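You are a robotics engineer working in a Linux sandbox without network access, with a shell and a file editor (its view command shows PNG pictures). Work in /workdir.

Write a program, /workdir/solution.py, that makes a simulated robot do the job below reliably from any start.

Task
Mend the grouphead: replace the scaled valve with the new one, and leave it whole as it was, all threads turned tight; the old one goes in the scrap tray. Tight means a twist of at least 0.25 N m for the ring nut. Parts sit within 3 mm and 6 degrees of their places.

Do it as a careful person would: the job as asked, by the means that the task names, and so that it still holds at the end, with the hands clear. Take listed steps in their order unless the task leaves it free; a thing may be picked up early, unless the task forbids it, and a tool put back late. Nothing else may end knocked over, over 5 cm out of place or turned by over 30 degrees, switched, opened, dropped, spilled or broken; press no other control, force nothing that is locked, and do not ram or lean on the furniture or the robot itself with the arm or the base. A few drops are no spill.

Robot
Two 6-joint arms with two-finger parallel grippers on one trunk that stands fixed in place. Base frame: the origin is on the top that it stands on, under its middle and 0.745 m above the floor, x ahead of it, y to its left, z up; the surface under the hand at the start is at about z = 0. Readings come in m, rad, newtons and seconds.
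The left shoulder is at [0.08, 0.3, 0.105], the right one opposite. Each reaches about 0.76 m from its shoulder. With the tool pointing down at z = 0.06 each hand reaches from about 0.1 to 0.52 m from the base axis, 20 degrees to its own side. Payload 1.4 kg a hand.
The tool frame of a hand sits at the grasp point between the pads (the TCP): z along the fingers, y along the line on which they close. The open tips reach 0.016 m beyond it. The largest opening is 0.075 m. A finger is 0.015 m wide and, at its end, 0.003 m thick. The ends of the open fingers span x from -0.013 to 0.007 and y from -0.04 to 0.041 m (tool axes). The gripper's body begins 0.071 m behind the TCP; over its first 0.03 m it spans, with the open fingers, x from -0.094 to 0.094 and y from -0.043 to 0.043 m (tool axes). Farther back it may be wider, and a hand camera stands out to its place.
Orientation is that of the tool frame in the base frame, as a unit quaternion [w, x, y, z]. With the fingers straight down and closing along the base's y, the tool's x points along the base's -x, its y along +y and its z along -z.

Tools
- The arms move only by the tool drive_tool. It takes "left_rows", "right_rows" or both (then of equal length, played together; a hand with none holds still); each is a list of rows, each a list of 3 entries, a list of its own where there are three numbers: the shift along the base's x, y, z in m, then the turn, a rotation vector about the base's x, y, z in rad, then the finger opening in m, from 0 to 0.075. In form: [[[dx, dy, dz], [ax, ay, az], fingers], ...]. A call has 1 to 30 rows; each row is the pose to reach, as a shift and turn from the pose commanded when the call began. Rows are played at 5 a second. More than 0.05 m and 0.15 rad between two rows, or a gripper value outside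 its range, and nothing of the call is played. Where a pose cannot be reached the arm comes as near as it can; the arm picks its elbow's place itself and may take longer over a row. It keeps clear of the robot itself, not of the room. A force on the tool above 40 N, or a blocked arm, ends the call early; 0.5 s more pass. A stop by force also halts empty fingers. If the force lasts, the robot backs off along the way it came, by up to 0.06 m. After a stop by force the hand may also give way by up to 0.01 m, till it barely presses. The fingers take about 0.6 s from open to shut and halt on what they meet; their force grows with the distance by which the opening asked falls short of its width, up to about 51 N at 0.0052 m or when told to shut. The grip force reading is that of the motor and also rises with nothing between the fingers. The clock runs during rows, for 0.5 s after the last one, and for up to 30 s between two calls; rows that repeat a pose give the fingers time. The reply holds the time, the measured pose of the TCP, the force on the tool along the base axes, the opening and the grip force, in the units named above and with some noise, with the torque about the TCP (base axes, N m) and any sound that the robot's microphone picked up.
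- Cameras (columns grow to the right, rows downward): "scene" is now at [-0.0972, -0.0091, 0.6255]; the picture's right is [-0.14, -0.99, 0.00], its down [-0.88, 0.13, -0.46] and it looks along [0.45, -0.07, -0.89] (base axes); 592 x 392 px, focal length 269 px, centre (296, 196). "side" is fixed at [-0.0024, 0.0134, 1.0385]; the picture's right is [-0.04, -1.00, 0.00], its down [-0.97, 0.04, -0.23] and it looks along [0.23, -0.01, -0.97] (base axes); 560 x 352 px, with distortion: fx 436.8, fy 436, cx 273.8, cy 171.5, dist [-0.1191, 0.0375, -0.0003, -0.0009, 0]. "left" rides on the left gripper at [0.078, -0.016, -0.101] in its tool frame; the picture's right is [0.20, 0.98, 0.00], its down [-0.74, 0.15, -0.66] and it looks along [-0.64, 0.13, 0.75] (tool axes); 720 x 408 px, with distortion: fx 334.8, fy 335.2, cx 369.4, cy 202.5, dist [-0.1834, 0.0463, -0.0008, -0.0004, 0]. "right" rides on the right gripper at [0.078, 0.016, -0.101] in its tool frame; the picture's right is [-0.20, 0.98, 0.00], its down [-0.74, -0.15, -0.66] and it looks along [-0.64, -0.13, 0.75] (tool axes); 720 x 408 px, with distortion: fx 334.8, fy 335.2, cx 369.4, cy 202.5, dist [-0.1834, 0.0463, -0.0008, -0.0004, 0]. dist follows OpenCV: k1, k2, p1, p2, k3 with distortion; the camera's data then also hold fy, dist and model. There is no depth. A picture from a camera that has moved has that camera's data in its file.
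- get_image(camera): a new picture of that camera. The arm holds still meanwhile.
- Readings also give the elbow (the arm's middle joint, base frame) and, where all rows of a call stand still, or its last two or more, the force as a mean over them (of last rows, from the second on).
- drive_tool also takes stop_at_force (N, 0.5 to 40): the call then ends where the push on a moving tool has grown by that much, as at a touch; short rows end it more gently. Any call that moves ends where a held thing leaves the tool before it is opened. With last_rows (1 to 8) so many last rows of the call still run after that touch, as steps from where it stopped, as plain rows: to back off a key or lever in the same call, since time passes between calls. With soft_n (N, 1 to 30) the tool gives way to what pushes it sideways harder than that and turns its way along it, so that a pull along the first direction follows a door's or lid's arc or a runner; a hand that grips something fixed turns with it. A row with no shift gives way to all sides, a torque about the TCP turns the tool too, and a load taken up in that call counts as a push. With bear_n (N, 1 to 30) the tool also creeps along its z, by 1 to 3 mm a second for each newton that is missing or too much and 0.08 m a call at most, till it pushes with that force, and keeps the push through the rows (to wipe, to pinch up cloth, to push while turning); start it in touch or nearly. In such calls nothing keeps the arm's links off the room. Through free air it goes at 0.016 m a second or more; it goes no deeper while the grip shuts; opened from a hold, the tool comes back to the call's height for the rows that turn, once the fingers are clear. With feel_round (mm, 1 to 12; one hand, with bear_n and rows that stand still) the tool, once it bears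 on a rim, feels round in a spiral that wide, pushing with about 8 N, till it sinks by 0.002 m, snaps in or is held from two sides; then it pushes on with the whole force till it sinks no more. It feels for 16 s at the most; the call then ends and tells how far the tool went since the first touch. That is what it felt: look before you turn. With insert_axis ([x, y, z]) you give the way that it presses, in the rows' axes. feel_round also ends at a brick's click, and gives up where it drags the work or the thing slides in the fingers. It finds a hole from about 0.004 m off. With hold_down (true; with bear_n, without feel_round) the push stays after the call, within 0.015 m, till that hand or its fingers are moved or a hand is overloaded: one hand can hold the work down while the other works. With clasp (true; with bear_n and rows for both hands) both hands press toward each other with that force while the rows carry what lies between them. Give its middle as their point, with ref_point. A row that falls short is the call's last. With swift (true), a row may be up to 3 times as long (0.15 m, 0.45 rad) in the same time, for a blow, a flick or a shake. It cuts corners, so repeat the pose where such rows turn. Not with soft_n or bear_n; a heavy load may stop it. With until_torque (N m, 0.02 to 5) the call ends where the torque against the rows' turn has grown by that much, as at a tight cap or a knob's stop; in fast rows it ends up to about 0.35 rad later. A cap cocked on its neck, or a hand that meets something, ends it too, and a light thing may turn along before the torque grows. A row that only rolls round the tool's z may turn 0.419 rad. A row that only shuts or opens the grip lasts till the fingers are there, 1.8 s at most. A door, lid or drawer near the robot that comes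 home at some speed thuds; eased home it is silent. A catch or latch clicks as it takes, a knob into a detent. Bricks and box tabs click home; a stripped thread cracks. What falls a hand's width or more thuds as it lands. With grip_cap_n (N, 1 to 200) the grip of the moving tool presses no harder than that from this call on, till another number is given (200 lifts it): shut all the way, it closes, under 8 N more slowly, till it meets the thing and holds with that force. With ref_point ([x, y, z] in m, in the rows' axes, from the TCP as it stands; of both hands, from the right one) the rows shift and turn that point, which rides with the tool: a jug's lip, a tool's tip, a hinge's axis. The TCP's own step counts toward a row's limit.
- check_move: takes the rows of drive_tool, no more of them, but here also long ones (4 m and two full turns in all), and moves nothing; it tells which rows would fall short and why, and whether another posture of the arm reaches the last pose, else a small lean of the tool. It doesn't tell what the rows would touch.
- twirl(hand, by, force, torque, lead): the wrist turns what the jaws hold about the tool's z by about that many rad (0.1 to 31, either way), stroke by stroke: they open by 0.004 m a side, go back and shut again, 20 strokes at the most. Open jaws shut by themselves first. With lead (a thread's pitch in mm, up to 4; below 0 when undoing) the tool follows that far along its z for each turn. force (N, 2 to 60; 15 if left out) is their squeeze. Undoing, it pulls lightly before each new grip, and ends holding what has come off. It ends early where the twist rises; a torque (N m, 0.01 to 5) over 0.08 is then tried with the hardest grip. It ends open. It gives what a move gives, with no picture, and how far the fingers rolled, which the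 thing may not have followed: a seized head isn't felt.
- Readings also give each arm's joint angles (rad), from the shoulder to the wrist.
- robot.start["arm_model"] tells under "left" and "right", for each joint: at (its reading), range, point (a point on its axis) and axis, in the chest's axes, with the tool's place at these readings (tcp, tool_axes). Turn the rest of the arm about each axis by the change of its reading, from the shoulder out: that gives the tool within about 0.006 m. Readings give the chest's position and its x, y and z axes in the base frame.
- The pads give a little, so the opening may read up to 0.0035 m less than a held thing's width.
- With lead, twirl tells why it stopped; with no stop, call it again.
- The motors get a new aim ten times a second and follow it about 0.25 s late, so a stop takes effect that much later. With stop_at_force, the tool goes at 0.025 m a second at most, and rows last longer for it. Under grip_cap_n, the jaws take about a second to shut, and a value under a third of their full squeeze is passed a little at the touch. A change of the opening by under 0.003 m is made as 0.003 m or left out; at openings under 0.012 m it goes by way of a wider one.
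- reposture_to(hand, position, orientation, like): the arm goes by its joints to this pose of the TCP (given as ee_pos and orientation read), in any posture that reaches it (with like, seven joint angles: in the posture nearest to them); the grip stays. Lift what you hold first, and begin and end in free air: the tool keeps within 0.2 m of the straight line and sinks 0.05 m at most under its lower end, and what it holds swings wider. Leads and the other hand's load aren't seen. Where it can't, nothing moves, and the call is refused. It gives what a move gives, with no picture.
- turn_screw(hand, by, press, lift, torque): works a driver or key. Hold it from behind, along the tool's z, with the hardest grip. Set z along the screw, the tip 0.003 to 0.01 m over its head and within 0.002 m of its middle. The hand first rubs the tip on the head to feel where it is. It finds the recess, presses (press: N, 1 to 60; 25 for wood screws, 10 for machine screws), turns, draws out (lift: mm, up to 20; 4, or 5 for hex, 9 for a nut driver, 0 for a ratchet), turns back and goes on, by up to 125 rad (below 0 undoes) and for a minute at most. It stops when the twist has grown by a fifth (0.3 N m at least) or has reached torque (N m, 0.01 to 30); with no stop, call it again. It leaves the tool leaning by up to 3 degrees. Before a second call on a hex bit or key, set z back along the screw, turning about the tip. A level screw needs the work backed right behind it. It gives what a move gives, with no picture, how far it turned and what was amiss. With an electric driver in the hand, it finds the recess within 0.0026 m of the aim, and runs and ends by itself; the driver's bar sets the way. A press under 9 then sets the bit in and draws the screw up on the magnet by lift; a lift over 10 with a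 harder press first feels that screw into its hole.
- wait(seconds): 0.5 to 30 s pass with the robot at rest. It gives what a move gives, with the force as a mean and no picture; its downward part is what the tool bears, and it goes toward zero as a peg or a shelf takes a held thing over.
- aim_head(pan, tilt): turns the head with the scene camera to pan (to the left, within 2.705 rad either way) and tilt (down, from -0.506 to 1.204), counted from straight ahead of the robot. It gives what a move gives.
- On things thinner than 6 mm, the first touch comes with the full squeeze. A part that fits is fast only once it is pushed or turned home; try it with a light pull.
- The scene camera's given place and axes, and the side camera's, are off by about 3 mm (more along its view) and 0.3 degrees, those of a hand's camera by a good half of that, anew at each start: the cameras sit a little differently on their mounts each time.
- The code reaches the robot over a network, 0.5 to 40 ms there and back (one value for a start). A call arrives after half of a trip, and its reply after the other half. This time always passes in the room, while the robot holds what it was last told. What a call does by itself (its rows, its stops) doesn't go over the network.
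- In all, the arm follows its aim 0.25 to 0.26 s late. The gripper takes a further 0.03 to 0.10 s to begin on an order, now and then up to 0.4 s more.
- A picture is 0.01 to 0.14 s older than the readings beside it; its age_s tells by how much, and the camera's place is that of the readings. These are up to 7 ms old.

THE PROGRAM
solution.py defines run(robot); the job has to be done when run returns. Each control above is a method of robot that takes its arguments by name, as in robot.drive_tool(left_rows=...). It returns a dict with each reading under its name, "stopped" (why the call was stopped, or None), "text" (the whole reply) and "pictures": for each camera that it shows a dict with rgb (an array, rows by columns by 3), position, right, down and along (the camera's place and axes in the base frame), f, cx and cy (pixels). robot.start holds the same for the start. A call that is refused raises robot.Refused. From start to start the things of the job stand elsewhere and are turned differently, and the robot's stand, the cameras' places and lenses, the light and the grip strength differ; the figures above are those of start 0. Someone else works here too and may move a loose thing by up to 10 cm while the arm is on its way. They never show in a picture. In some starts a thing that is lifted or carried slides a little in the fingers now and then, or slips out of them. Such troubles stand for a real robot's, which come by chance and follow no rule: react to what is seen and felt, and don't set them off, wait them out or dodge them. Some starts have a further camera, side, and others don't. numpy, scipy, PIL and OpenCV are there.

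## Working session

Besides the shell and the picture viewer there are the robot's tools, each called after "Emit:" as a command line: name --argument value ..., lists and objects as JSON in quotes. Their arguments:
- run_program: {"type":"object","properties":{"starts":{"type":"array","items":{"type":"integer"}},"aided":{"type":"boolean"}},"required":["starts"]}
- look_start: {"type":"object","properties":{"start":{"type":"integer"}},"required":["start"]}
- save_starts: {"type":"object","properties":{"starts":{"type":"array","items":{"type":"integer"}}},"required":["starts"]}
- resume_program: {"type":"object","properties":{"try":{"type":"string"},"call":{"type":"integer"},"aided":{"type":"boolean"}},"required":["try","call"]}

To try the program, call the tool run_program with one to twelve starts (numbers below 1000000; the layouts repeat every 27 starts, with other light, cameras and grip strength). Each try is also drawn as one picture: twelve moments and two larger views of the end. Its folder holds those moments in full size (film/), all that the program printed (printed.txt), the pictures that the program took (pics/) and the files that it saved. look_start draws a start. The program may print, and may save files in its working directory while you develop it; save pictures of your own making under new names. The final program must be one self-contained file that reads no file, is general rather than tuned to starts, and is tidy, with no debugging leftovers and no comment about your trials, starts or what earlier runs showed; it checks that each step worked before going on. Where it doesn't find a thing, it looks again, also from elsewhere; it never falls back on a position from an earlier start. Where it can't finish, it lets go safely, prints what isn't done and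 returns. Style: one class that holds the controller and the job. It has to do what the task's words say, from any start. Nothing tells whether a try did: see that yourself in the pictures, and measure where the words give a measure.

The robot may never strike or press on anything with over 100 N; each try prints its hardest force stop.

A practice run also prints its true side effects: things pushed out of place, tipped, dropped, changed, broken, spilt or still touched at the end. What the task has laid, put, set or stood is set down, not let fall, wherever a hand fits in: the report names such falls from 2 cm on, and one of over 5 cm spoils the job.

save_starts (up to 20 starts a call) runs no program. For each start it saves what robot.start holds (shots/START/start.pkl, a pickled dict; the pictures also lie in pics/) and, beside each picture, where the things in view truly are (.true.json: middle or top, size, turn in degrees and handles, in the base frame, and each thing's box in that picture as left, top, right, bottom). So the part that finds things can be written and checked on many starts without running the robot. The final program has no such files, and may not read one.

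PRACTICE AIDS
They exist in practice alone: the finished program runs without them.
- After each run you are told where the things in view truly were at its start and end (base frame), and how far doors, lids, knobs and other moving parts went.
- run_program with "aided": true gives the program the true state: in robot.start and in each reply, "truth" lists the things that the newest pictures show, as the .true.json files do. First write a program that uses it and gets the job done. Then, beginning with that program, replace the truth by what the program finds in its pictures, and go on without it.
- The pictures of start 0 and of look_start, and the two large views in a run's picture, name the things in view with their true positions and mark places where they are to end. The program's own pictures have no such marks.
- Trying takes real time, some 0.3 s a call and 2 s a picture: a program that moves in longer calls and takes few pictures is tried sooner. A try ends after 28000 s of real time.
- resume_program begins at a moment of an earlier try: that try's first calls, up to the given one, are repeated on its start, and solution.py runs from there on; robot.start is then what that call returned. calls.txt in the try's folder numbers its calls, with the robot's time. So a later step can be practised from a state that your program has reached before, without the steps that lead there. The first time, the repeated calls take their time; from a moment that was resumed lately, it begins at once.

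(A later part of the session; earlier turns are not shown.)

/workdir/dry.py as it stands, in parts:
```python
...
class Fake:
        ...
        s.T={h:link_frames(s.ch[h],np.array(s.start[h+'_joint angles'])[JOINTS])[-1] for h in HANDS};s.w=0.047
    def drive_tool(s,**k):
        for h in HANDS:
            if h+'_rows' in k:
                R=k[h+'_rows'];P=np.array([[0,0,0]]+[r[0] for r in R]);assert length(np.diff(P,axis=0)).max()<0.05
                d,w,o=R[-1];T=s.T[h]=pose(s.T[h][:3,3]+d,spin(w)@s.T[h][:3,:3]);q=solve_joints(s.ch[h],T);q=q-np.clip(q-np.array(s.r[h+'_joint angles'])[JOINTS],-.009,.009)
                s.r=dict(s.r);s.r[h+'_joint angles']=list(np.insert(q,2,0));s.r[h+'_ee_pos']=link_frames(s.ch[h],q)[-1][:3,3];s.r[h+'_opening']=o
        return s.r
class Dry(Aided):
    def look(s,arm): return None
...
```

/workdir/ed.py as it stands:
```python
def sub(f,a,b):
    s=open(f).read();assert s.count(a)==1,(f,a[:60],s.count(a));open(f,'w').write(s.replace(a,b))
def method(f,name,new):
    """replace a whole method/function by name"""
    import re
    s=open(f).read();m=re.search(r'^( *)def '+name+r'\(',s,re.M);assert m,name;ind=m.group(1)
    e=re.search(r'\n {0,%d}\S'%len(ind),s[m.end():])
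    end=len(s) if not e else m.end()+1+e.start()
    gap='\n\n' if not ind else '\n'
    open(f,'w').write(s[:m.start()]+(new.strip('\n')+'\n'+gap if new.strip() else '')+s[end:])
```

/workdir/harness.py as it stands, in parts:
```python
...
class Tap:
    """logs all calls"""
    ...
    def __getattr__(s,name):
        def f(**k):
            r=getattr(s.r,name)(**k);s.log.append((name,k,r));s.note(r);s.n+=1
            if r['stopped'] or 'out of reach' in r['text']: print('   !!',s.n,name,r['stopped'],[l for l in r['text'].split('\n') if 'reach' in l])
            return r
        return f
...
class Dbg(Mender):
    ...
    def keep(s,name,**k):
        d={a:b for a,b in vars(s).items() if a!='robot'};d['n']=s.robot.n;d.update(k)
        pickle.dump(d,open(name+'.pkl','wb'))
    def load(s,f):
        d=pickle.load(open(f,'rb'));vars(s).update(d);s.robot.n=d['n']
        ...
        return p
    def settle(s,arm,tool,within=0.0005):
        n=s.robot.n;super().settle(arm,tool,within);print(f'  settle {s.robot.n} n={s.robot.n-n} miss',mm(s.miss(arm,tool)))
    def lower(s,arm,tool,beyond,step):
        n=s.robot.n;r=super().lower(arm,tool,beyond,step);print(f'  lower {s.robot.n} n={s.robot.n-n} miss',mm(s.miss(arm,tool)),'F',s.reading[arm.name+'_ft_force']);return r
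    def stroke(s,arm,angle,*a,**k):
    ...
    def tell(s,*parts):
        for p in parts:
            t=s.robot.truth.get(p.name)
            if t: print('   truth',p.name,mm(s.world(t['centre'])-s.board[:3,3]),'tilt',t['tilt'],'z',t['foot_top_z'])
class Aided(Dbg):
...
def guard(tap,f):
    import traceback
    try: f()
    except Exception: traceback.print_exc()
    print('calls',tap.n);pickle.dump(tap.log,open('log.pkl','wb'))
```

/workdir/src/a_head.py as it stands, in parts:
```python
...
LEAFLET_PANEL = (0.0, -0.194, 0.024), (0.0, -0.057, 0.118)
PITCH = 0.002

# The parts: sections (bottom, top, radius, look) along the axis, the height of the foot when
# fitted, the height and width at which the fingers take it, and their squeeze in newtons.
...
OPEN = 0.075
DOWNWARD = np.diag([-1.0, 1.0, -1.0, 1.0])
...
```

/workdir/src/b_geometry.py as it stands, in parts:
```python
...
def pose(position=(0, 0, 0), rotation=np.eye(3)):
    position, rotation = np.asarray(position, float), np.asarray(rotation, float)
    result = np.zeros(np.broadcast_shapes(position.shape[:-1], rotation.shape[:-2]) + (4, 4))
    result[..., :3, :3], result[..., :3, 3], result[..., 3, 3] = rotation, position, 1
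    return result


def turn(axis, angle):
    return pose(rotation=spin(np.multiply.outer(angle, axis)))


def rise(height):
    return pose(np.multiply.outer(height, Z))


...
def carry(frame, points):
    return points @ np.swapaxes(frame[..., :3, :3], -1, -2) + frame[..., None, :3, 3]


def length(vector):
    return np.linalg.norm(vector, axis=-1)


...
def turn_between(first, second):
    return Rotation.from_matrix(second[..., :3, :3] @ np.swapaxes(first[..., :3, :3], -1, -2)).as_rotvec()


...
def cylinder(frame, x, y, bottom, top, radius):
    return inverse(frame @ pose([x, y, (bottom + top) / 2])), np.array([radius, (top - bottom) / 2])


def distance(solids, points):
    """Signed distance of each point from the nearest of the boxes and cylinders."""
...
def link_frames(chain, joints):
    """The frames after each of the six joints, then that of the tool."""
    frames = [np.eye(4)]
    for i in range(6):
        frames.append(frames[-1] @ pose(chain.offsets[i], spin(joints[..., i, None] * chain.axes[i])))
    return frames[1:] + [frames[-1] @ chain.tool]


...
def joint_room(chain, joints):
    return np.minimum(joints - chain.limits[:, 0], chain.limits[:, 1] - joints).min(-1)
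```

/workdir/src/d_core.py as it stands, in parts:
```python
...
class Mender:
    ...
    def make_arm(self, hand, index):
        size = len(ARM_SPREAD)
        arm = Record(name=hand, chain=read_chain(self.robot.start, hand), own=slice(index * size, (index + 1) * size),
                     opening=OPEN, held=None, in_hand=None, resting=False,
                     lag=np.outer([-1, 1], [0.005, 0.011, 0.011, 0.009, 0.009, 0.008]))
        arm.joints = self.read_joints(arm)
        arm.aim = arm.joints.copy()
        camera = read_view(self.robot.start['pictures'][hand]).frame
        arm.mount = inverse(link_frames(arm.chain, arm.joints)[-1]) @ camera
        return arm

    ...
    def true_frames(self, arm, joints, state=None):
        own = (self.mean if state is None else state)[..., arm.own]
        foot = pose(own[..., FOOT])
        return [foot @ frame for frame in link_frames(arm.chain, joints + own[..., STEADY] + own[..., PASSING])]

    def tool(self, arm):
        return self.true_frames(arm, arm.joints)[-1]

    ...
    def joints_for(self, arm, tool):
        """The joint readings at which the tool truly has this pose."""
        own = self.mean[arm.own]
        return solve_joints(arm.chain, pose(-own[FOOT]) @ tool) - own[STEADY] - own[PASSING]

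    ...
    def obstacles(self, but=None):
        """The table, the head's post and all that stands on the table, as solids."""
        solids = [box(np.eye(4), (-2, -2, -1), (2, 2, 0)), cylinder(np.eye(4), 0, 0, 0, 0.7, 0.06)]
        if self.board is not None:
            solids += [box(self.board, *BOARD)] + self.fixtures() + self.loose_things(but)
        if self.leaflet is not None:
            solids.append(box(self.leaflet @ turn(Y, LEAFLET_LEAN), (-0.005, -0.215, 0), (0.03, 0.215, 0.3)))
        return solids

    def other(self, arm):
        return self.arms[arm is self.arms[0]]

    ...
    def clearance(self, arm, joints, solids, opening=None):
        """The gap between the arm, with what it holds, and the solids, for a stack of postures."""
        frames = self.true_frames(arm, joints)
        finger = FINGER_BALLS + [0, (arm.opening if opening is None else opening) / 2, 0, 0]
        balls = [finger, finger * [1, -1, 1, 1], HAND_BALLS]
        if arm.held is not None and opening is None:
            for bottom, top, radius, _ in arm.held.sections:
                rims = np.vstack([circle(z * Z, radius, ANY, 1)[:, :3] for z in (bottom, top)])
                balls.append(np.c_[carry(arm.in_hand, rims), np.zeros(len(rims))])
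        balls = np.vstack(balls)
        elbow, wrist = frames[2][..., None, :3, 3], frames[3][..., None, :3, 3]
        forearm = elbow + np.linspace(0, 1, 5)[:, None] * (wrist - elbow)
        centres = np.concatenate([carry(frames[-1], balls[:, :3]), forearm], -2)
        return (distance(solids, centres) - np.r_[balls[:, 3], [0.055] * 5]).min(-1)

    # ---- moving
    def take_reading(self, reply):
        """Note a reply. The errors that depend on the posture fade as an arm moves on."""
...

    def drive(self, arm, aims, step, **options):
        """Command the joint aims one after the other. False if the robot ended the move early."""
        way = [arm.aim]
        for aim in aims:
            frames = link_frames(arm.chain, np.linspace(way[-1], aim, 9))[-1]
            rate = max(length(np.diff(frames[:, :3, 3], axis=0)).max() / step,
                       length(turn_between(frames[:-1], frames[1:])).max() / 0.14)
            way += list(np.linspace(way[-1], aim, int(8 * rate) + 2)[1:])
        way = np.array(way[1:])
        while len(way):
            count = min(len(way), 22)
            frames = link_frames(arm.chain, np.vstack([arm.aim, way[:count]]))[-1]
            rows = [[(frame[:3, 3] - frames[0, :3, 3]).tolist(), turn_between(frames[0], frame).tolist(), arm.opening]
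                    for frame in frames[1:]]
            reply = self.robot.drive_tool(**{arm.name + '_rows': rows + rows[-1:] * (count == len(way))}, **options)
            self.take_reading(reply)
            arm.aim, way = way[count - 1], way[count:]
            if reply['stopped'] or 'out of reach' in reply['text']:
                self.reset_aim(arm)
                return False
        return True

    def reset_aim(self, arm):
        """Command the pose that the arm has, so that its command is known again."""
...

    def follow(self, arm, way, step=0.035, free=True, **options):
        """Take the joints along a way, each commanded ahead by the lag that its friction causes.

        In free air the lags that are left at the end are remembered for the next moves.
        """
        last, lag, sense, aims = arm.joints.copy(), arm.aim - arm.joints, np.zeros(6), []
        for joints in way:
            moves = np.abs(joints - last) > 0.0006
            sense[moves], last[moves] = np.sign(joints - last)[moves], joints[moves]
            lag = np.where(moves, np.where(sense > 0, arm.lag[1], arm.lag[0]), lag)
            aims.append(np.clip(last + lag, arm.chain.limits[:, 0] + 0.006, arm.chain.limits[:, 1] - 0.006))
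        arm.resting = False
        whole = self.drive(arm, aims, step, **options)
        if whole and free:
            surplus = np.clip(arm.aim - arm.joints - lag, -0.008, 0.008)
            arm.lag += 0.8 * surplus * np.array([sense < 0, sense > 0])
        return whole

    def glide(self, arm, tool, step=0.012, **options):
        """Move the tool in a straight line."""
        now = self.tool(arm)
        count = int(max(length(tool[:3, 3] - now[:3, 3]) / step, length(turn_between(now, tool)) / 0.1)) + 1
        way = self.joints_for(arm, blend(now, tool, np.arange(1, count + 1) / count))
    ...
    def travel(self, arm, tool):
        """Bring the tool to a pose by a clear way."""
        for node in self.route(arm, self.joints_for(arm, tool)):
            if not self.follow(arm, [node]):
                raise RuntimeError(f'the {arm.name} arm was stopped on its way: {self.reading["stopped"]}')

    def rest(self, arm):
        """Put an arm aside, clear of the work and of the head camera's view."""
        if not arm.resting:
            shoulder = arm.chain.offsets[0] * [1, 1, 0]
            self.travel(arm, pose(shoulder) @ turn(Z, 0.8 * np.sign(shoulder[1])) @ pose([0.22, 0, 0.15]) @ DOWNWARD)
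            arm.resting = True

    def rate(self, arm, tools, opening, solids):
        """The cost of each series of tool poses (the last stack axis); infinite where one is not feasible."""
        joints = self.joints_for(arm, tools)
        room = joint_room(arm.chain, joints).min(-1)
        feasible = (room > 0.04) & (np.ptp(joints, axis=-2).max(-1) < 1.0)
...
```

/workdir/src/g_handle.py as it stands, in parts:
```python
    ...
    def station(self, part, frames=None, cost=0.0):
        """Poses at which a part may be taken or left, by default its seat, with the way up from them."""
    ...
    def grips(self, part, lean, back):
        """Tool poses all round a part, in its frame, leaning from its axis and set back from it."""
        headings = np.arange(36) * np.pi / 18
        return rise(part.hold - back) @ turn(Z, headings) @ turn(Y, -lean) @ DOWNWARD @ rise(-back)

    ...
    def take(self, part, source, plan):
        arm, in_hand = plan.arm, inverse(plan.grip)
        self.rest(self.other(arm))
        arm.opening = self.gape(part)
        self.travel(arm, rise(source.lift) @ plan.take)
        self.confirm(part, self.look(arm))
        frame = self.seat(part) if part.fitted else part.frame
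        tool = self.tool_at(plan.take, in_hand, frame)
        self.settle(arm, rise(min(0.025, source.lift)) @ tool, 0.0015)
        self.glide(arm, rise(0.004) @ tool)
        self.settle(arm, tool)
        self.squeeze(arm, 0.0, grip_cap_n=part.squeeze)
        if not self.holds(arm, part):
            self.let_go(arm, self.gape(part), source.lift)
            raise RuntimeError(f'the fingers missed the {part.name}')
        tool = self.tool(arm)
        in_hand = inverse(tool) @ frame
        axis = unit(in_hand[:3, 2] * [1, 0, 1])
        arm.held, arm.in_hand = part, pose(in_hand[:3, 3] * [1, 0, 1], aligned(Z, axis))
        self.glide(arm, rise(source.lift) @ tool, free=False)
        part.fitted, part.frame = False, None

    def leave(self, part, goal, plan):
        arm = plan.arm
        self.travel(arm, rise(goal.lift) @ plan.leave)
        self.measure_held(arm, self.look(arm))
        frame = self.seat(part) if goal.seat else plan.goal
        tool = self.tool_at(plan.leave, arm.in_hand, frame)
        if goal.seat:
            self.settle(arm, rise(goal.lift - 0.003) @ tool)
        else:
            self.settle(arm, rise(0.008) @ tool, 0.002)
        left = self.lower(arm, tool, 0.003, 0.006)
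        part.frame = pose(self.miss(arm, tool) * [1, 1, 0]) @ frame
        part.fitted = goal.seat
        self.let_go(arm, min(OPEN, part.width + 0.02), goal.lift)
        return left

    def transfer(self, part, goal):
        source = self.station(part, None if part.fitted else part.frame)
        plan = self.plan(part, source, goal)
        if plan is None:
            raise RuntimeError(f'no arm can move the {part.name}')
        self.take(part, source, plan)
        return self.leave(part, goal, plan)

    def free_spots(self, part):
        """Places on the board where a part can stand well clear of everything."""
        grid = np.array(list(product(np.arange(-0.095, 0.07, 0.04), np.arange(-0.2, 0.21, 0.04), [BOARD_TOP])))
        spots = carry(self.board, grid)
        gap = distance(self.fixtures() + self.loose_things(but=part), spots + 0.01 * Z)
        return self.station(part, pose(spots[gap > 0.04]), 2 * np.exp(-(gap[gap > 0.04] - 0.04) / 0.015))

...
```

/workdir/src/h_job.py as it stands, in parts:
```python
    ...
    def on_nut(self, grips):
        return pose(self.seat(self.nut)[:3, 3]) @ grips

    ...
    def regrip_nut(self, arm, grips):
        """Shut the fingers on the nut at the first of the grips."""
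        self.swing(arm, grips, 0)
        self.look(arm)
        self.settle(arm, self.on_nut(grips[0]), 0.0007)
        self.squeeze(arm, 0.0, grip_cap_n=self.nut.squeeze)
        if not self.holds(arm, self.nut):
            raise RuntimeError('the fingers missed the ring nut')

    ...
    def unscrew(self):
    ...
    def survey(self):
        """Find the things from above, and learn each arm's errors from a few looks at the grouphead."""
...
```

View /workdir/tmp/a.png

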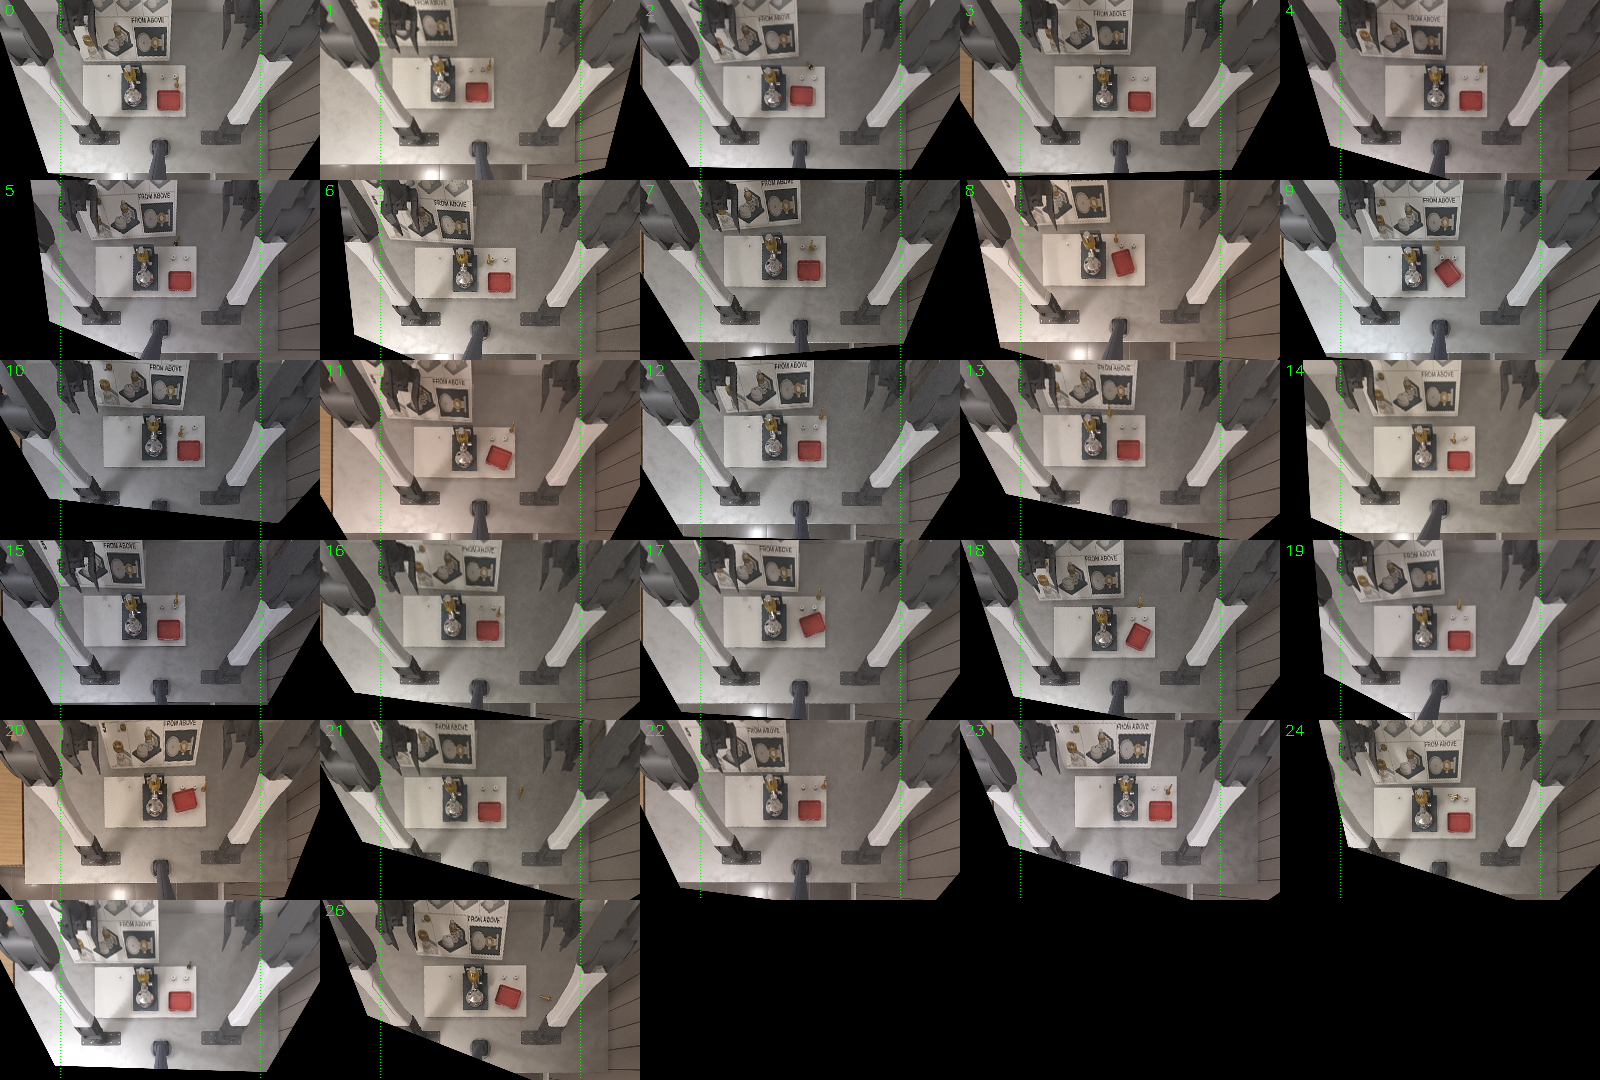

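```bash
cd /workdir; python - <<'E'
import pickle
log=pickle.load(open('/workdir/runs/011_start0/log.pkl','rb'))
print([l for l in log[95][2]['text'].split('\n') if 'reach' in l])
from ed import *
f='src/d_core.py'
sub(f,'''        """The table, the head's post and all that stands on the table, as solids."""
        solids = [box(np.eye(4), (-2, -2, -1), (2, 2, 0)), cylinder(np.eye(4), 0, 0, 0, 0.7, 0.06)]
''','''        """The table, the bounds of the bench, the head's post and all that stands there, as solids."""
        solids = [box(np.eye(4), (-2, -2, -1), (2, 2, 0)), box(np.eye(4), (-2, -2, 0), (2, BENCH[0], 2)),
                  box(np.eye(4), (-2, BENCH[1], 0), (2, 2, 2)), cylinder(np.eye(4), 0, 0, 0, 0.7, 0.05)]
''')
sub('src/a_head.py',"PITCH = 0.002\n","PITCH = 0.002\nBENCH = -0.47, 0.62  # the arms stay between these values of y\n")
sub(f,'''        elbow, wrist = frames[2][..., None, :3, 3], frames[3][..., None, :3, 3]
        forearm = elbow + np.linspace(0, 1, 5)[:, None] * (wrist - elbow)
        centres = np.concatenate([carry(frames[-1], balls[:, :3]), forearm], -2)
        return (distance(solids, centres) - np.r_[balls[:, 3], [0.055] * 5]).min(-1)
''','''        shoulder, elbow, wrist = (frame[..., None, :3, 3] for frame in frames[1:4])
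        hand = carry(frames[-1], balls[:, :3])
        forearm = elbow + np.linspace(0, 1, 5)[:, None] * (wrist - elbow)
        gap = (distance(solids, np.concatenate([hand, forearm], -2)) - np.r_[balls[:, 3], [0.055] * 5]).min(-1)
        for link in (elbow - shoulder, -shoulder * Z):
            along = np.clip(((hand - shoulder) * link).sum(-1) / length(link) ** 2, 0, 1)[..., None]
            gap = np.minimum(gap, (length(hand - shoulder - along * link) - balls[:, 3]).min(-1) - 0.045)
        return gap
''')
method(f,'drive','''
    def drive(self, arm, aims, step, **options):
        """Command the joint aims one after the other. False if the robot ended the move early."""
        way = [arm.aim]
        for aim in aims:
            frames = link_frames(arm.chain, np.linspace(way[-1], aim, 9))[-1]
            rate = max(length(np.diff(frames[:, :3, 3], axis=0)).max() / step,
                       length(turn_between(frames[:-1], frames[1:])).max() / 0.14)
            way += list(np.linspace(way[-1], aim, int(8 * rate) + 2)[1:])
        way = np.array(way[1:])
        while len(way):
            count = min(len(way), 22)
            frames = link_frames(arm.chain, np.vstack([arm.aim, way[:count]]))[-1]
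            rows = [[(frame[:3, 3] - frames[0, :3, 3]).tolist(), turn_between(frames[0], frame).tolist(), arm.opening]
                    for frame in frames[1:]]
            reply = self.robot.drive_tool(**{arm.name + '_rows': rows + rows[-1:] * (count == len(way))}, **options)
            self.take_reading(reply)
            arm.aim, way = way[count - 1], way[count:]
            if reply['stopped'] or 'out of reach' in reply['text']:
                arm.aim, arm.aim_known = arm.joints, False
                return False
        return True
''')
method(f,'reset_aim','''
    def renew_aim(self, arm):
        """After a move that ended early, command the pose that the arm has, so that its command is known."""
        if not arm.aim_known:
            name, aim = arm.name, arm.joints
            try:
                self.take_reading(self.robot.reposture_to(
                    hand=name, position=self.reading[name + '_ee_pos'], orientation=self.reading[name + '_orientation'],
                    like=self.reading[name + '_joint angles']))
                arm.aim, arm.aim_known = aim, True
            except self.robot.Refused:
                pass
''')
sub(f,"opening=OPEN, held=None, in_hand=None, resting=False,","opening=OPEN, held=None, in_hand=None, resting=False, aim_known=False,")
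sub(f,"lag=np.outer([-1, 1], [0.005, 0.011, 0.011, 0.009, 0.009, 0.008]))","lag=np.outer([-1, 1], [0.003, 0.011, 0.009, 0.009, 0.007, 0.006]))")
method(f,'follow','''
    def follow(self, arm, way, step=0.035, free=True, **options):
        """Take the joints along a way, each commanded ahead by the lag that its friction causes.

        In free air, the lags that are left at the end are remembered for the next moves.
        """
        first, last, lag = arm.joints, arm.joints.copy(), arm.aim - arm.joints
        sense, aims = np.zeros(6), []
        for joints in way:
            moves = np.abs(joints - last) > 0.002
            sense[moves], last[moves] = np.sign(joints - last)[moves], joints[moves]
            usual = np.where(sense > 0, arm.lag[1], arm.lag[0])
            stuck = free & (np.abs(last - first) < 0.008) & (sense * lag > sense * usual)
            lag = np.where(moves & ~stuck, usual, lag)
            aims.append(np.clip(last + lag, arm.chain.limits[:, 0] + 0.006, arm.chain.limits[:, 1] - 0.006))
        arm.resting = False
        whole = self.drive(arm, aims, step, **options)
        if whole and free:
            learning = np.array([sense < 0, sense > 0]) & (np.abs(arm.joints - first) > 0.003)
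            arm.lag += 0.3 * learning * np.clip(arm.aim - arm.joints - arm.lag, -0.008, 0.008)
        return whole
''')
method(f,'miss','''
    def error(self, arm, tools, goal):
        """Shift and turn from a goal, taken at the fingertips or at the foot of what they hold."""
        point = np.r_[0.01 * Z if arm.held is None else arm.in_hand[:3, 3], 1]
        return np.concatenate([((tools - goal) @ point)[..., :3], turn_between(goal, tools)], -1)

    def miss(self, arm, tool):
        return self.error(arm, self.tool(arm), tool)[:3]

    def nudge(self, arm, tool, height_weight=1.0, **options):
        """Make a small move with as few joints as will do, since each lands a little off as it slips.

        Returns False, without moving, where no move promises to end nearer.
        """
        weights = np.array([1, 1, height_weight, 0.035, 0.035, 0.006])
        errors = weights * self.error(arm, self.true_frames(arm, arm.joints + 1e-4 * np.eye(7, 6, -1))[-1], tool)
        slope, options_by_cost = (errors[1:] - errors[0]).T / 1e-4, []
        for used in product((0, 1), repeat=6):
            step = np.linalg.lstsq(slope * used, -errors[0], rcond=None)[0]
            step[np.abs(step) < 0.0021] = 0
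            scatter = 0.002 * length(slope * (step != 0)) 
            cost = length(errors[0] + slope @ step) ** 2 + length(scatter) ** 2
            if np.abs(step).max() < 0.25 and joint_room(arm.chain, arm.joints + step) > 0.005:
                options_by_cost.append((cost, step))
        step = min(options_by_cost, key=lambda option: option[0], default=(0, np.zeros(6)))[1]
        return step.any() and self.follow(arm, [arm.joints + step], 0.02, **options)
''')
method(f,'settle','''
    def settle(self, arm, tool, within=0.001):
        """Move the tool to a pose in free air and correct what the friction leaves."""
        if length(self.miss(arm, tool)) > 0.005 or length(turn_between(self.tool(arm), tool)) > 0.05:
            self.glide(arm, tool)
        for _ in range(6):
            if length(self.miss(arm, tool) * [1, 1, 0.6]) < within or not self.nudge(arm, tool, 0.6):
                return
''')
sub(f,'''        """Bring the tool to a pose by a clear way."""
''','''        """Bring the tool to a pose by a clear way."""
        self.renew_aim(arm)
''')
method(f,'rest','''
    def rest(self, arm):
        """Put an arm aside, clear of the work and of the head camera's view."""
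        if not arm.resting:
            shoulder = arm.chain.offsets[0] * [1, 1, 0]
            headings = np.sign(shoulder[1]) * np.arange(0.7, -0.05, -0.1)
            tools = pose(shoulder) @ turn(Z, headings) @ pose([0.23, 0, 0.15]) @ DOWNWARD
            gaps = self.clearance(arm, self.joints_for(arm, tools), self.obstacles(), OPEN)
            self.travel(arm, tools[np.minimum(gaps, 0.04).argmax()])
            arm.resting = True
''')
s=open(f).read().replace('options_by_cost','choices').replace('(step != 0)) \n','(step != 0))\n').replace('key=lambda option: option[0], default','key=lambda choice: choice[0], default');open(f,'w').write(s)
f='src/g_handle.py'
method(f,'lower','''
    def lower(self, arm, tool, beyond=0.003, step=0.006):
        """Go down to a pose and a little beyond, or until something bears. Returns the height left."""
        height = self.miss(arm, tool)[2]
        for _ in range(20):
            aim, before = max(height - step, -beyond), height
            self.nudge(arm, rise(aim) @ tool, free=False)
            height = self.miss(arm, tool)[2]
            if before - height < 0.0012 or (aim == -beyond and height < 0.004 - beyond):
                break
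        return height
''')
sub(f,"self.settle(arm, rise(min(0.025, source.lift)) @ tool, 0.0015)\n        self.glide(arm, rise(0.004) @ tool)\n        self.settle(arm, tool)","self.settle(arm, rise(min(0.025, source.lift)) @ tool, 0.002)\n        self.settle(arm, tool)")
sub(f,"self.settle(arm, rise(goal.lift - 0.003) @ tool)","self.settle(arm, rise(goal.lift - 0.003) @ tool, 0.0008)")
sub('src/h_job.py',"self.on_nut(grips[0]), 0.0007)","self.on_nut(grips[0]))")
sub('harness.py',"def settle(s,arm,tool,within=0.0005):\n        n=s.robot.n;super().settle(arm,tool,within)","def settle(s,arm,tool,*a):\n        n=s.robot.n;super().settle(arm,tool,*a)")
sub('harness.py',"def lower(s,arm,tool,beyond,step):\n        n=s.robot.n;r=super().lower(arm,tool,beyond,step)","def lower(s,arm,tool,*a,**k):\n        n=s.robot.n;r=super().lower(arm,tool,*a,**k)")
sub('harness.py',"if r['stopped'] or 'out of reach' in r['text']: print('   !!',s.n,name,r['stopped'],[l for l in r['text'].split('\\n') if 'reach' in l])",
"x=[l for l in r['text'].split('\\n') if not l.startswith(('left_','right_','chest','head','clock','taken','left joints','right joints'))]\n            if x: print('   !!',s.n,name,x)")
sub('dry.py',"    def drive_tool(s","    def reposture_to(s,**k): return s.r\n    def drive_tool(s")
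E
python dry.py 0 1 | cut -c1-120
cat > solution.py <<'E'
import sys;sys.path.insert(0,'/workdir')
from harness import *
def run(robot):
    tap=Tap(robot);m=Aided(tap)
    def job():
        m.survey();m.unscrew()
        for p in(m.nut,m.cover):
            m.transfer(p,m.free_spots(p));m.keep('after_'+p.name.split()[-1])
        for p in(m.cover,m.nut):
            m.transfer(p,m.station(p));m.keep('fitted_'+p.name.split()[-1]);m.look(m.arms[0]);m.tell(p)
    guard(tap,job)
E
```

```text
["left hand out of reach, approached as far as the arm can: row 1 (row 1: the arm would meet the robot's body; short by 0.006 m and 0.0 rad)"]
== start 0
   !! 1 reposture_to ['']
   !! 2 drive_tool ['']
   !! 3 reposture_to ['']
   !! 4 drive_tool ['']
   !! 5 drive_tool ['']
   !! 6 drive_tool ['']
   !! 7 drive_tool ['']
   !! 8 drive_tool ['']
 strokes left 38 0.0
   !! 9 drive_tool ['']
   !! 10 drive_tool ['']
   !! 11 drive_tool ['']
   !! 12 drive_tool ['']
   !! 13 drive_tool ['']
   !! 14 drive_tool ['']
   !! 15 drive_tool ['']
   !! 16 drive_tool ['']
   !! 17 drive_tool ['']
   !! 18 drive_tool ['']
   !! 19 drive_tool ['']
   !! 20 drive_tool ['']
   !! 21 drive_tool ['']
   !! 22 drive_tool ['']
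   !! 23 drive_tool ['']
   !! 24 drive_tool ['']
   !! 25 drive_tool ['']
   !! 26 drive_tool ['']
   !! 27 drive_tool ['']
   !! 28 drive_tool ['']
   !! 29 drive_tool ['']
   !! 30 drive_tool ['']
   !! 31 drive_tool ['']
   !! 32 drive_tool ['']
   !! 33 drive_tool ['']
   !! 34 drive_tool ['']
   !! 35 drive_tool ['']
   !! 36 drive_tool ['']
   !! 37 drive_tool ['']
   !! 38 drive_tool ['']
   !! 39 drive_tool ['']
   !! 40 drive_tool ['']
   !! 41 drive_tool ['']
  rises True
   !! 42 drive_tool ['']
   !! 43 drive_tool ['']
   !! 44 drive_tool ['']
 plan ring nut: left cost 0.50 lean 5 roll [-0.08  0.18] goal [0.2501 0.3276 0.012 ] 0.3s
   !! 45 drive_tool ['']
   !! 46 drive_tool ['']
   !! 47 drive_tool ['']
   !! 48 drive_tool ['']
   !! 49 drive_tool ['']
   !! 50 drive_tool ['']
   !! 51 drive_tool ['']
   !! 52 drive_tool ['']
   !! 53 drive_tool ['']
   !! 54 drive_tool ['']
   !! 55 drive_tool ['']
   !! 56 drive_tool ['']
 plan valve cover: left cost 0.48 lean 9 roll [-0.08  0.08] goal [0.3701 0.3276 0.012 ] 0.4s
   !! 57 drive_tool ['']
   !! 58 drive_tool ['']
   !! 59 drive_tool ['']
   !! 60 drive_tool ['']
   !! 61 drive_tool ['']
   !! 62 drive_tool ['']
   !! 63 drive_tool ['']
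   !! 64 drive_tool ['']
   !! 65 drive_tool ['']
   !! 66 drive_tool ['']
   !! 67 drive_tool ['']
   !! 68 drive_tool ['']
   !! 69 drive_tool ['']
 plan valve spring: left cost 0.89 lean 9 roll [-0.08  0.05] goal [0.2901 0.2476 0.012 ] 0.4s
   !! 70 drive_tool ['']
   !! 71 drive_tool ['']
   !! 72 drive_tool ['']
   !! 73 drive_tool ['']
   !! 74 drive_tool ['']
   !! 75 drive_tool ['']
   !! 76 drive_tool ['']
   !! 77 drive_tool ['']
   !! 78 drive_tool ['']
   !! 79 drive_tool ['']
   !! 80 drive_tool ['']
   !! 81 drive_tool ['']
   !! 82 drive_tool ['']
 plan scaled valve: right cost 1.56 lean 41 roll [ 0.   -0.68] goal [ 0.2505 -0.0626  0.0186] 1.0s
   !! 83 drive_tool ['']
   !! 84 drive_tool ['']
   !! 85 drive_tool ['']
   !! 86 drive_tool ['']
   !! 87 drive_tool ['']
   !! 88 drive_tool ['']
   !! 89 drive_tool ['']
   !! 90 drive_tool ['']
   !! 91 drive_tool ['']
   !! 92 drive_tool ['']
   !! 93 drive_tool ['']
   !! 94 drive_tool ['']
   !! 95 drive_tool ['']
   !! 96 drive_tool ['']
 plan new valve: left cost 0.53 lean 9 roll [-0.05 -0.08] goal [0.3051 0.1276 0.06  ] 0.3s
   !! 97 drive_tool ['']
   !! 98 drive_tool ['']
   !! 99 drive_tool ['']
   !! 100 drive_tool ['']
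   !! 101 drive_tool ['']
   !! 102 drive_tool ['']
   !! 103 drive_tool ['']
   !! 104 drive_tool ['']
   !! 105 drive_tool ['']
   !! 106 drive_tool ['']
   !! 107 drive_tool ['']
   !! 108 drive_tool ['']
   !! 109 drive_tool ['']
   !! 110 drive_tool ['']
   !! 111 drive_tool ['']
   !! 112 drive_tool ['']
   !! 113 drive_tool ['']
   !! 114 drive_tool ['']
   !! 115 drive_tool ['']
   !! 116 drive_tool ['']
 plan valve spring: left cost 0.50 lean 5 roll [ 0.04 -0.08] goal [0.3051 0.1276 0.079 ] 0.2s
   !! 117 drive_tool ['']
   !! 118 drive_tool ['']
   !! 119 drive_tool ['']
   !! 120 drive_tool ['']
   !! 121 drive_tool ['']
   !! 122 drive_tool ['']
   !! 123 drive_tool ['']
   !! 124 drive_tool ['']
   !! 125 drive_tool ['']
   !! 126 drive_tool ['']
   !! 127 drive_tool ['']
   !! 128 drive_tool ['']
   !! 129 drive_tool ['']
   !! 130 drive_tool ['']
   !! 131 drive_tool ['']
   !! 132 drive_tool ['']
   !! 133 drive_tool ['']
   !! 134 drive_tool ['']
   !! 135 drive_tool ['']
   !! 136 drive_tool ['']
 plan valve cover: left cost 0.35 lean 5 roll [ 0.08 -0.08] goal [0.3051 0.1276 0.085 ] 0.2s
   !! 137 drive_tool ['']
   !! 138 drive_tool ['']
   !! 139 drive_tool ['']
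   !! 140 drive_tool ['']
   !! 141 drive_tool ['']
   !! 142 drive_tool ['']
   !! 143 drive_tool ['']
   !! 144 drive_tool ['']
   !! 145 drive_tool ['']
   !! 146 drive_tool ['']
   !! 147 drive_tool ['']
   !! 148 drive_tool ['']
   !! 149 drive_tool ['']
   !! 150 drive_tool ['']
   !! 151 drive_tool ['']
   !! 152 drive_tool ['']
   !! 153 drive_tool ['']
   !! 154 drive_tool ['']
   !! 155 drive_tool ['']
 plan ring nut: left cost 0.50 lean 5 roll [ 0.18 -0.08] goal [0.3051 0.1276 0.0929] 0.1s
   !! 156 drive_tool ['']
   !! 157 drive_tool ['']
   !! 158 drive_tool ['']
   !! 159 drive_tool ['']
   !! 160 drive_tool ['']
   !! 161 drive_tool ['']
   !! 162 drive_tool ['']
   !! 163 drive_tool ['']
   !! 164 drive_tool ['']
   !! 165 drive_tool ['']
   !! 166 drive_tool ['']
   !! 167 drive_tool ['']
   !! 168 drive_tool ['']
   !! 169 drive_tool ['']
   !! 170 drive_tool ['']
   !! 171 drive_tool ['']
   !! 172 drive_tool ['']
   !! 173 drive_tool ['']
   !! 174 drive_tool ['']
calls 174 9.856679439544678
== start 1
   !! 1 reposture_to ['']
   !! 2 drive_tool ['']
   !! 3 reposture_to ['']
   !! 4 drive_tool ['']
   !! 5 drive_tool ['']
   !! 6 drive_tool ['']
   !! 7 drive_tool ['']
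   !! 8 drive_tool ['']
 strokes left 38 0.0
   !! 9 drive_tool ['']
   !! 10 drive_tool ['']
   !! 11 drive_tool ['']
   !! 12 drive_tool ['']
   !! 13 drive_tool ['']
   !! 14 drive_tool ['']
   !! 15 drive_tool ['']
   !! 16 drive_tool ['']
   !! 17 drive_tool ['']
   !! 18 drive_tool ['']
   !! 19 drive_tool ['']
   !! 20 drive_tool ['']
   !! 21 drive_tool ['']
   !! 22 drive_tool ['']
   !! 23 drive_tool ['']
   !! 24 drive_tool ['']
   !! 25 drive_tool ['']
   !! 26 drive_tool ['']
   !! 27 drive_tool ['']
   !! 28 drive_tool ['']
   !! 29 drive_tool ['']
   !! 30 drive_tool ['']
   !! 31 drive_tool ['']
   !! 32 drive_tool ['']
   !! 33 drive_tool ['']
   !! 34 drive_tool ['']
   !! 35 drive_tool ['']
   !! 36 drive_tool ['']
   !! 37 drive_tool ['']
   !! 38 drive_tool ['']
   !! 39 drive_tool ['']
   !! 40 drive_tool ['']
   !! 41 drive_tool ['']
   !! 42 drive_tool ['']
  rises True
   !! 43 drive_tool ['']
   !! 44 drive_tool ['']
   !! 45 drive_tool ['']
 plan ring nut: left cost 0.50 lean 5 roll [ 0.04 -0.06] goal [0.2487 0.3828 0.012 ] 0.3s
   !! 46 drive_tool ['']
   !! 47 drive_tool ['']
   !! 48 drive_tool ['']
   !! 49 drive_tool ['']
   !! 50 drive_tool ['']
   !! 51 drive_tool ['']
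   !! 52 drive_tool ['']
   !! 53 drive_tool ['']
   !! 54 drive_tool ['']
   !! 55 drive_tool ['']
   !! 56 drive_tool ['']
   !! 57 drive_tool ['']
 plan valve cover: left cost 0.46 lean 9 roll [0.04 0.08] goal [0.3687 0.3827 0.012 ] 0.3s
   !! 58 drive_tool ['']
   !! 59 drive_tool ['']
   !! 60 drive_tool ['']
   !! 61 drive_tool ['']
   !! 62 drive_tool ['']
   !! 63 drive_tool ['']
   !! 64 drive_tool ['']
   !! 65 drive_tool ['']
   !! 66 drive_tool ['']
   !! 67 drive_tool ['']
   !! 68 drive_tool ['']
   !! 69 drive_tool ['']
   !! 70 drive_tool ['']
 plan valve spring: left cost 0.89 lean 9 roll [ 0.04 -0.01] goal [0.3286 0.3027 0.012 ] 0.4s
   !! 71 drive_tool ['']
   !! 72 drive_tool ['']
   !! 73 drive_tool ['']
   !! 74 drive_tool ['']
   !! 75 drive_tool ['']
   !! 76 drive_tool ['']
   !! 77 drive_tool ['']
   !! 78 drive_tool ['']
   !! 79 drive_tool ['']
   !! 80 drive_tool ['']
   !! 81 drive_tool ['']
   !! 82 drive_tool ['']
   !! 83 drive_tool ['']
 plan scaled valve: left cost 1.58 lean 41 roll [ 0.04 -0.75] goal [0.2876 0.0404 0.0186] 1.2s
   !! 84 drive_tool ['']
   !! 85 drive_tool ['']
   !! 86 drive_tool ['']
   !! 87 drive_tool ['']
   !! 88 drive_tool ['']
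   !! 89 drive_tool ['']
   !! 90 drive_tool ['']
   !! 91 drive_tool ['']
   !! 92 drive_tool ['']
   !! 93 drive_tool ['']
   !! 94 drive_tool ['']
   !! 95 drive_tool ['']
   !! 96 drive_tool ['']
 plan new valve: left cost 0.57 lean 14 roll [-0.07  0.04] goal [0.3435 0.1827 0.06  ] 0.4s
   !! 97 drive_tool ['']
   !! 98 drive_tool ['']
   !! 99 drive_tool ['']
   !! 100 drive_tool ['']
   !! 101 drive_tool ['']
   !! 102 drive_tool ['']
   !! 103 drive_tool ['']
   !! 104 drive_tool ['']
   !! 105 drive_tool ['']
   !! 106 drive_tool ['']
   !! 107 drive_tool ['']
   !! 108 drive_tool ['']
   !! 109 drive_tool ['']
   !! 110 drive_tool ['']
   !! 111 drive_tool ['']
   !! 112 drive_tool ['']
   !! 113 drive_tool ['']
   !! 114 drive_tool ['']
 plan valve spring: left cost 0.51 lean 5 roll [-0.01  0.04] goal [0.3435 0.1827 0.079 ] 0.2s
   !! 115 drive_tool ['']
   !! 116 drive_tool ['']
   !! 117 drive_tool ['']
   !! 118 drive_tool ['']
   !! 119 drive_tool ['']
   !! 120 drive_tool ['']
   !! 121 drive_tool ['']
   !! 122 drive_tool ['']
   !! 123 drive_tool ['']
   !! 124 drive_tool ['']
   !! 125 drive_tool ['']
   !! 126 drive_tool ['']
   !! 127 drive_tool ['']
   !! 128 drive_tool ['']
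   !! 129 drive_tool ['']
   !! 130 drive_tool ['']
   !! 131 drive_tool ['']
   !! 132 drive_tool ['']
   !! 133 drive_tool ['']
   !! 134 drive_tool ['']
 plan valve cover: left cost 0.35 lean 9 roll [0.08 0.04] goal [0.3435 0.1827 0.085 ] 0.2s
   !! 135 drive_tool ['']
   !! 136 drive_tool ['']
   !! 137 drive_tool ['']
   !! 138 drive_tool ['']
   !! 139 drive_tool ['']
   !! 140 drive_tool ['']
   !! 141 drive_tool ['']
   !! 142 drive_tool ['']
   !! 143 drive_tool ['']
   !! 144 drive_tool ['']
   !! 145 drive_tool ['']
   !! 146 drive_tool ['']
   !! 147 drive_tool ['']
   !! 148 drive_tool ['']
   !! 149 drive_tool ['']
   !! 150 drive_tool ['']
   !! 151 drive_tool ['']
   !! 152 drive_tool ['']
   !! 153 drive_tool ['']
 plan ring nut: left cost 0.50 lean 5 roll [-0.06  0.04] goal [0.3435 0.1827 0.0929] 0.2s
   !! 154 drive_tool ['']
   !! 155 drive_tool ['']
   !! 156 drive_tool ['']
   !! 157 drive_tool ['']
   !! 158 drive_tool ['']
   !! 159 drive_tool ['']
   !! 160 drive_tool ['']
   !! 161 drive_tool ['']
   !! 162 drive_tool ['']
   !! 163 drive_tool ['']
   !! 164 drive_tool ['']
   !! 165 drive_tool ['']
   !! 166 drive_tool ['']
   !! 167 drive_tool ['']
   !! 168 drive_tool ['']
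   !! 169 drive_tool ['']
   !! 170 drive_tool ['']
   !! 171 drive_tool ['']
   !! 172 drive_tool ['']
calls 172 9.543234825134277
```

Emit:
run_program --starts '[0]' --aided true

```text
start 0: the program ran to its end; ended at 193 s after 90 calls; force stops 0; side effects: none; picture: runs/013_start0/film.png
truly, at the start (base frame, m): new valve middle [0.301, -0.079, 0.043], turned -7.0 degrees; valve cover middle [0.3, 0.125, 0.108], turned -90.0 degrees; ring nut middle [0.3, 0.125, 0.096], turned -90.0 degrees; scrap tray top [0.23, -0.04, 0.016], turned 90.0 degrees; grouphead leaflet middle [0.532, 0.165, 0.133], turned -90.0 degrees; spare grouphead middle [0.278, 0.125, 0.055], turned -90.0 degrees; white parts board middle [0.285, 0.125, 0.014], turned -90.0 degrees; scrap tray middle [0.23, -0.04, 0.023], turned -90.0 degrees
truly, at the end (base frame, m): new valve middle [0.301, -0.079, 0.043], turned -7.0 degrees; valve cover middle [0.3, 0.125, 0.108], turned -89.0 degrees; ring nut middle [0.3, 0.125, 0.103], turned 101.0 degrees; scrap tray top [0.23, -0.04, 0.016], turned 90.0 degrees; spare grouphead middle [0.277, 0.125, 0.055], turned -90.0 degrees; white parts board middle [0.285, 0.125, 0.014], turned -90.0 degrees; scrap tray middle [0.23, -0.04, 0.023], turned -90.0 degrees; grouphead leaflet middle [0.532, 0.165, 0.133], turned -90.0 degrees
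.014
  look 33 left ok=True found [73. 49.] [0.96 0.98] jump [ 0.1  0.9 -0.2] [ 0.1 -0.1  0.1] head [-0.   0.7  0. ]
  settle 33 n=0 miss [ 0.1 -0.7  0. ]
  stroke 36 3.70 turned 3.70 loos 3.53 dz 0.4 F [3.9, -2.6, 1.9] T [0.23, 0.3, -0.04] lag6 0.007
  look 40 left ok=True found [72. 49.] [0.95 0.98] jump [-0.   0.7 -0.2] [0.1 0.  0.1] head [-0.   0.7  0.2]
  settle 40 n=0 miss [-0.4 -0.5 -0.5]
  stroke 43 3.70 turned 3.70 loos 4.71 dz 0.2 F [1.5, -1.8, 1.0] T [0.13, 0.18, -0.07] lag6 0.007
  look 47 left ok=True found [73. 49.] [0.94 0.98] jump [ 0.4  0.7 -0.3] [ 0.1 -0.   0.1] head [-0.   0.7  0.4]
  settle 47 n=0 miss [-0.3  0.1 -0.3]
  stroke 50 3.70 turned 3.70 loos 5.88 dz 0.4 F [3.9, -1.9, 2.3] T [0.3, 0.35, -0.06] lag6 0.008
  rises False
  look 56 left ok=True found [74. 49.] [0.94 0.91] jump [ 0.2  0.9 -0.2] [ 0.1 -0.   0.2] head [-0.1  0.9  0.5]
  settle 56 n=0 miss [ 0.2  0.3 -0.1]
  stroke 59 3.70 turned 3.70 loos 7.06 dz -0.4 F [0.7, -1.0, -0.1] T [0.03, -0.07, -0.08] lag6 0.006
  rises True
 plan ring nut: left cost 0.51 lean 5 roll [-0.06  0.2 ] goal [0.2501 0.3276 0.012 ] 0.3s
  look 66 left ok=True found [56. 62.] [1.   0.91] jump [ 0.6  0.6 -0.3] [ 0.1 -0.  -0. ] head [ 0.1  0.7 -1.9]
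  settle 67 n=1 miss [-1.1  0.9  0.4]
  settle 70 n=3 miss [0.3 0.1 0.7]
   !! 72 drive_tool ['stopped in row 5 (left hand): the held thing left the tool; the commanded pose is now the measured one']
  look 76 left ok=True found [29. 33.] [0.97 0.97] jump [ 2.2 -2.6  0.4] [-0.5 -0.3 -0.2] head [0.  0.7 1.1]
   held ring nut belief-truth [-54.4 197.3 -41.3] tilt 0 in hand [ 1.9 -0.  20.8]
  settle 77 n=1 miss [-0.9 -1.  -0.5]
  lower 79 n=2 miss [-0.2  0.5 -3.3] F [2.0, 0.0, 0.8]
 plan valve cover: left cost 0.48 lean 9 roll [-0.07 -0.07] goal [0.3701 0.3276 0.012 ] 0.4s
  look 84 left ok=True found [70. 65.] [1.   0.66] jump [ 0.1  0.7 -0.1] [ 0.1  0.  -0.1] head [ 0.1  0.6 -1.8]
  settle 85 n=1 miss [ 0.2 -1.1 -0.8]
  settle 87 n=2 miss [-0.4  0.4  0.4]
Traceback (most recent call last):
  File "/workdir/harness.py", line 62, in guard
    try: f()
         ~^^
  File "solution.py", line 8, in job
    m.transfer(p,m.free_spots(p));m.keep('after_'+p.name.split()[-1])
    ~~~~~~~~~~^^^^^^^^^^^^^^^^^^^
  File "built", line 1027, in transfer
    self.take(part, source, plan)
    ~~~~~~~~~^^^^^^^^^^^^^^^^^^^^
  File "built", line 998, in take
    raise RuntimeError(f'the fingers missed the {part.name}')
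RuntimeError: the fingers missed the valve cover
calls 90
```

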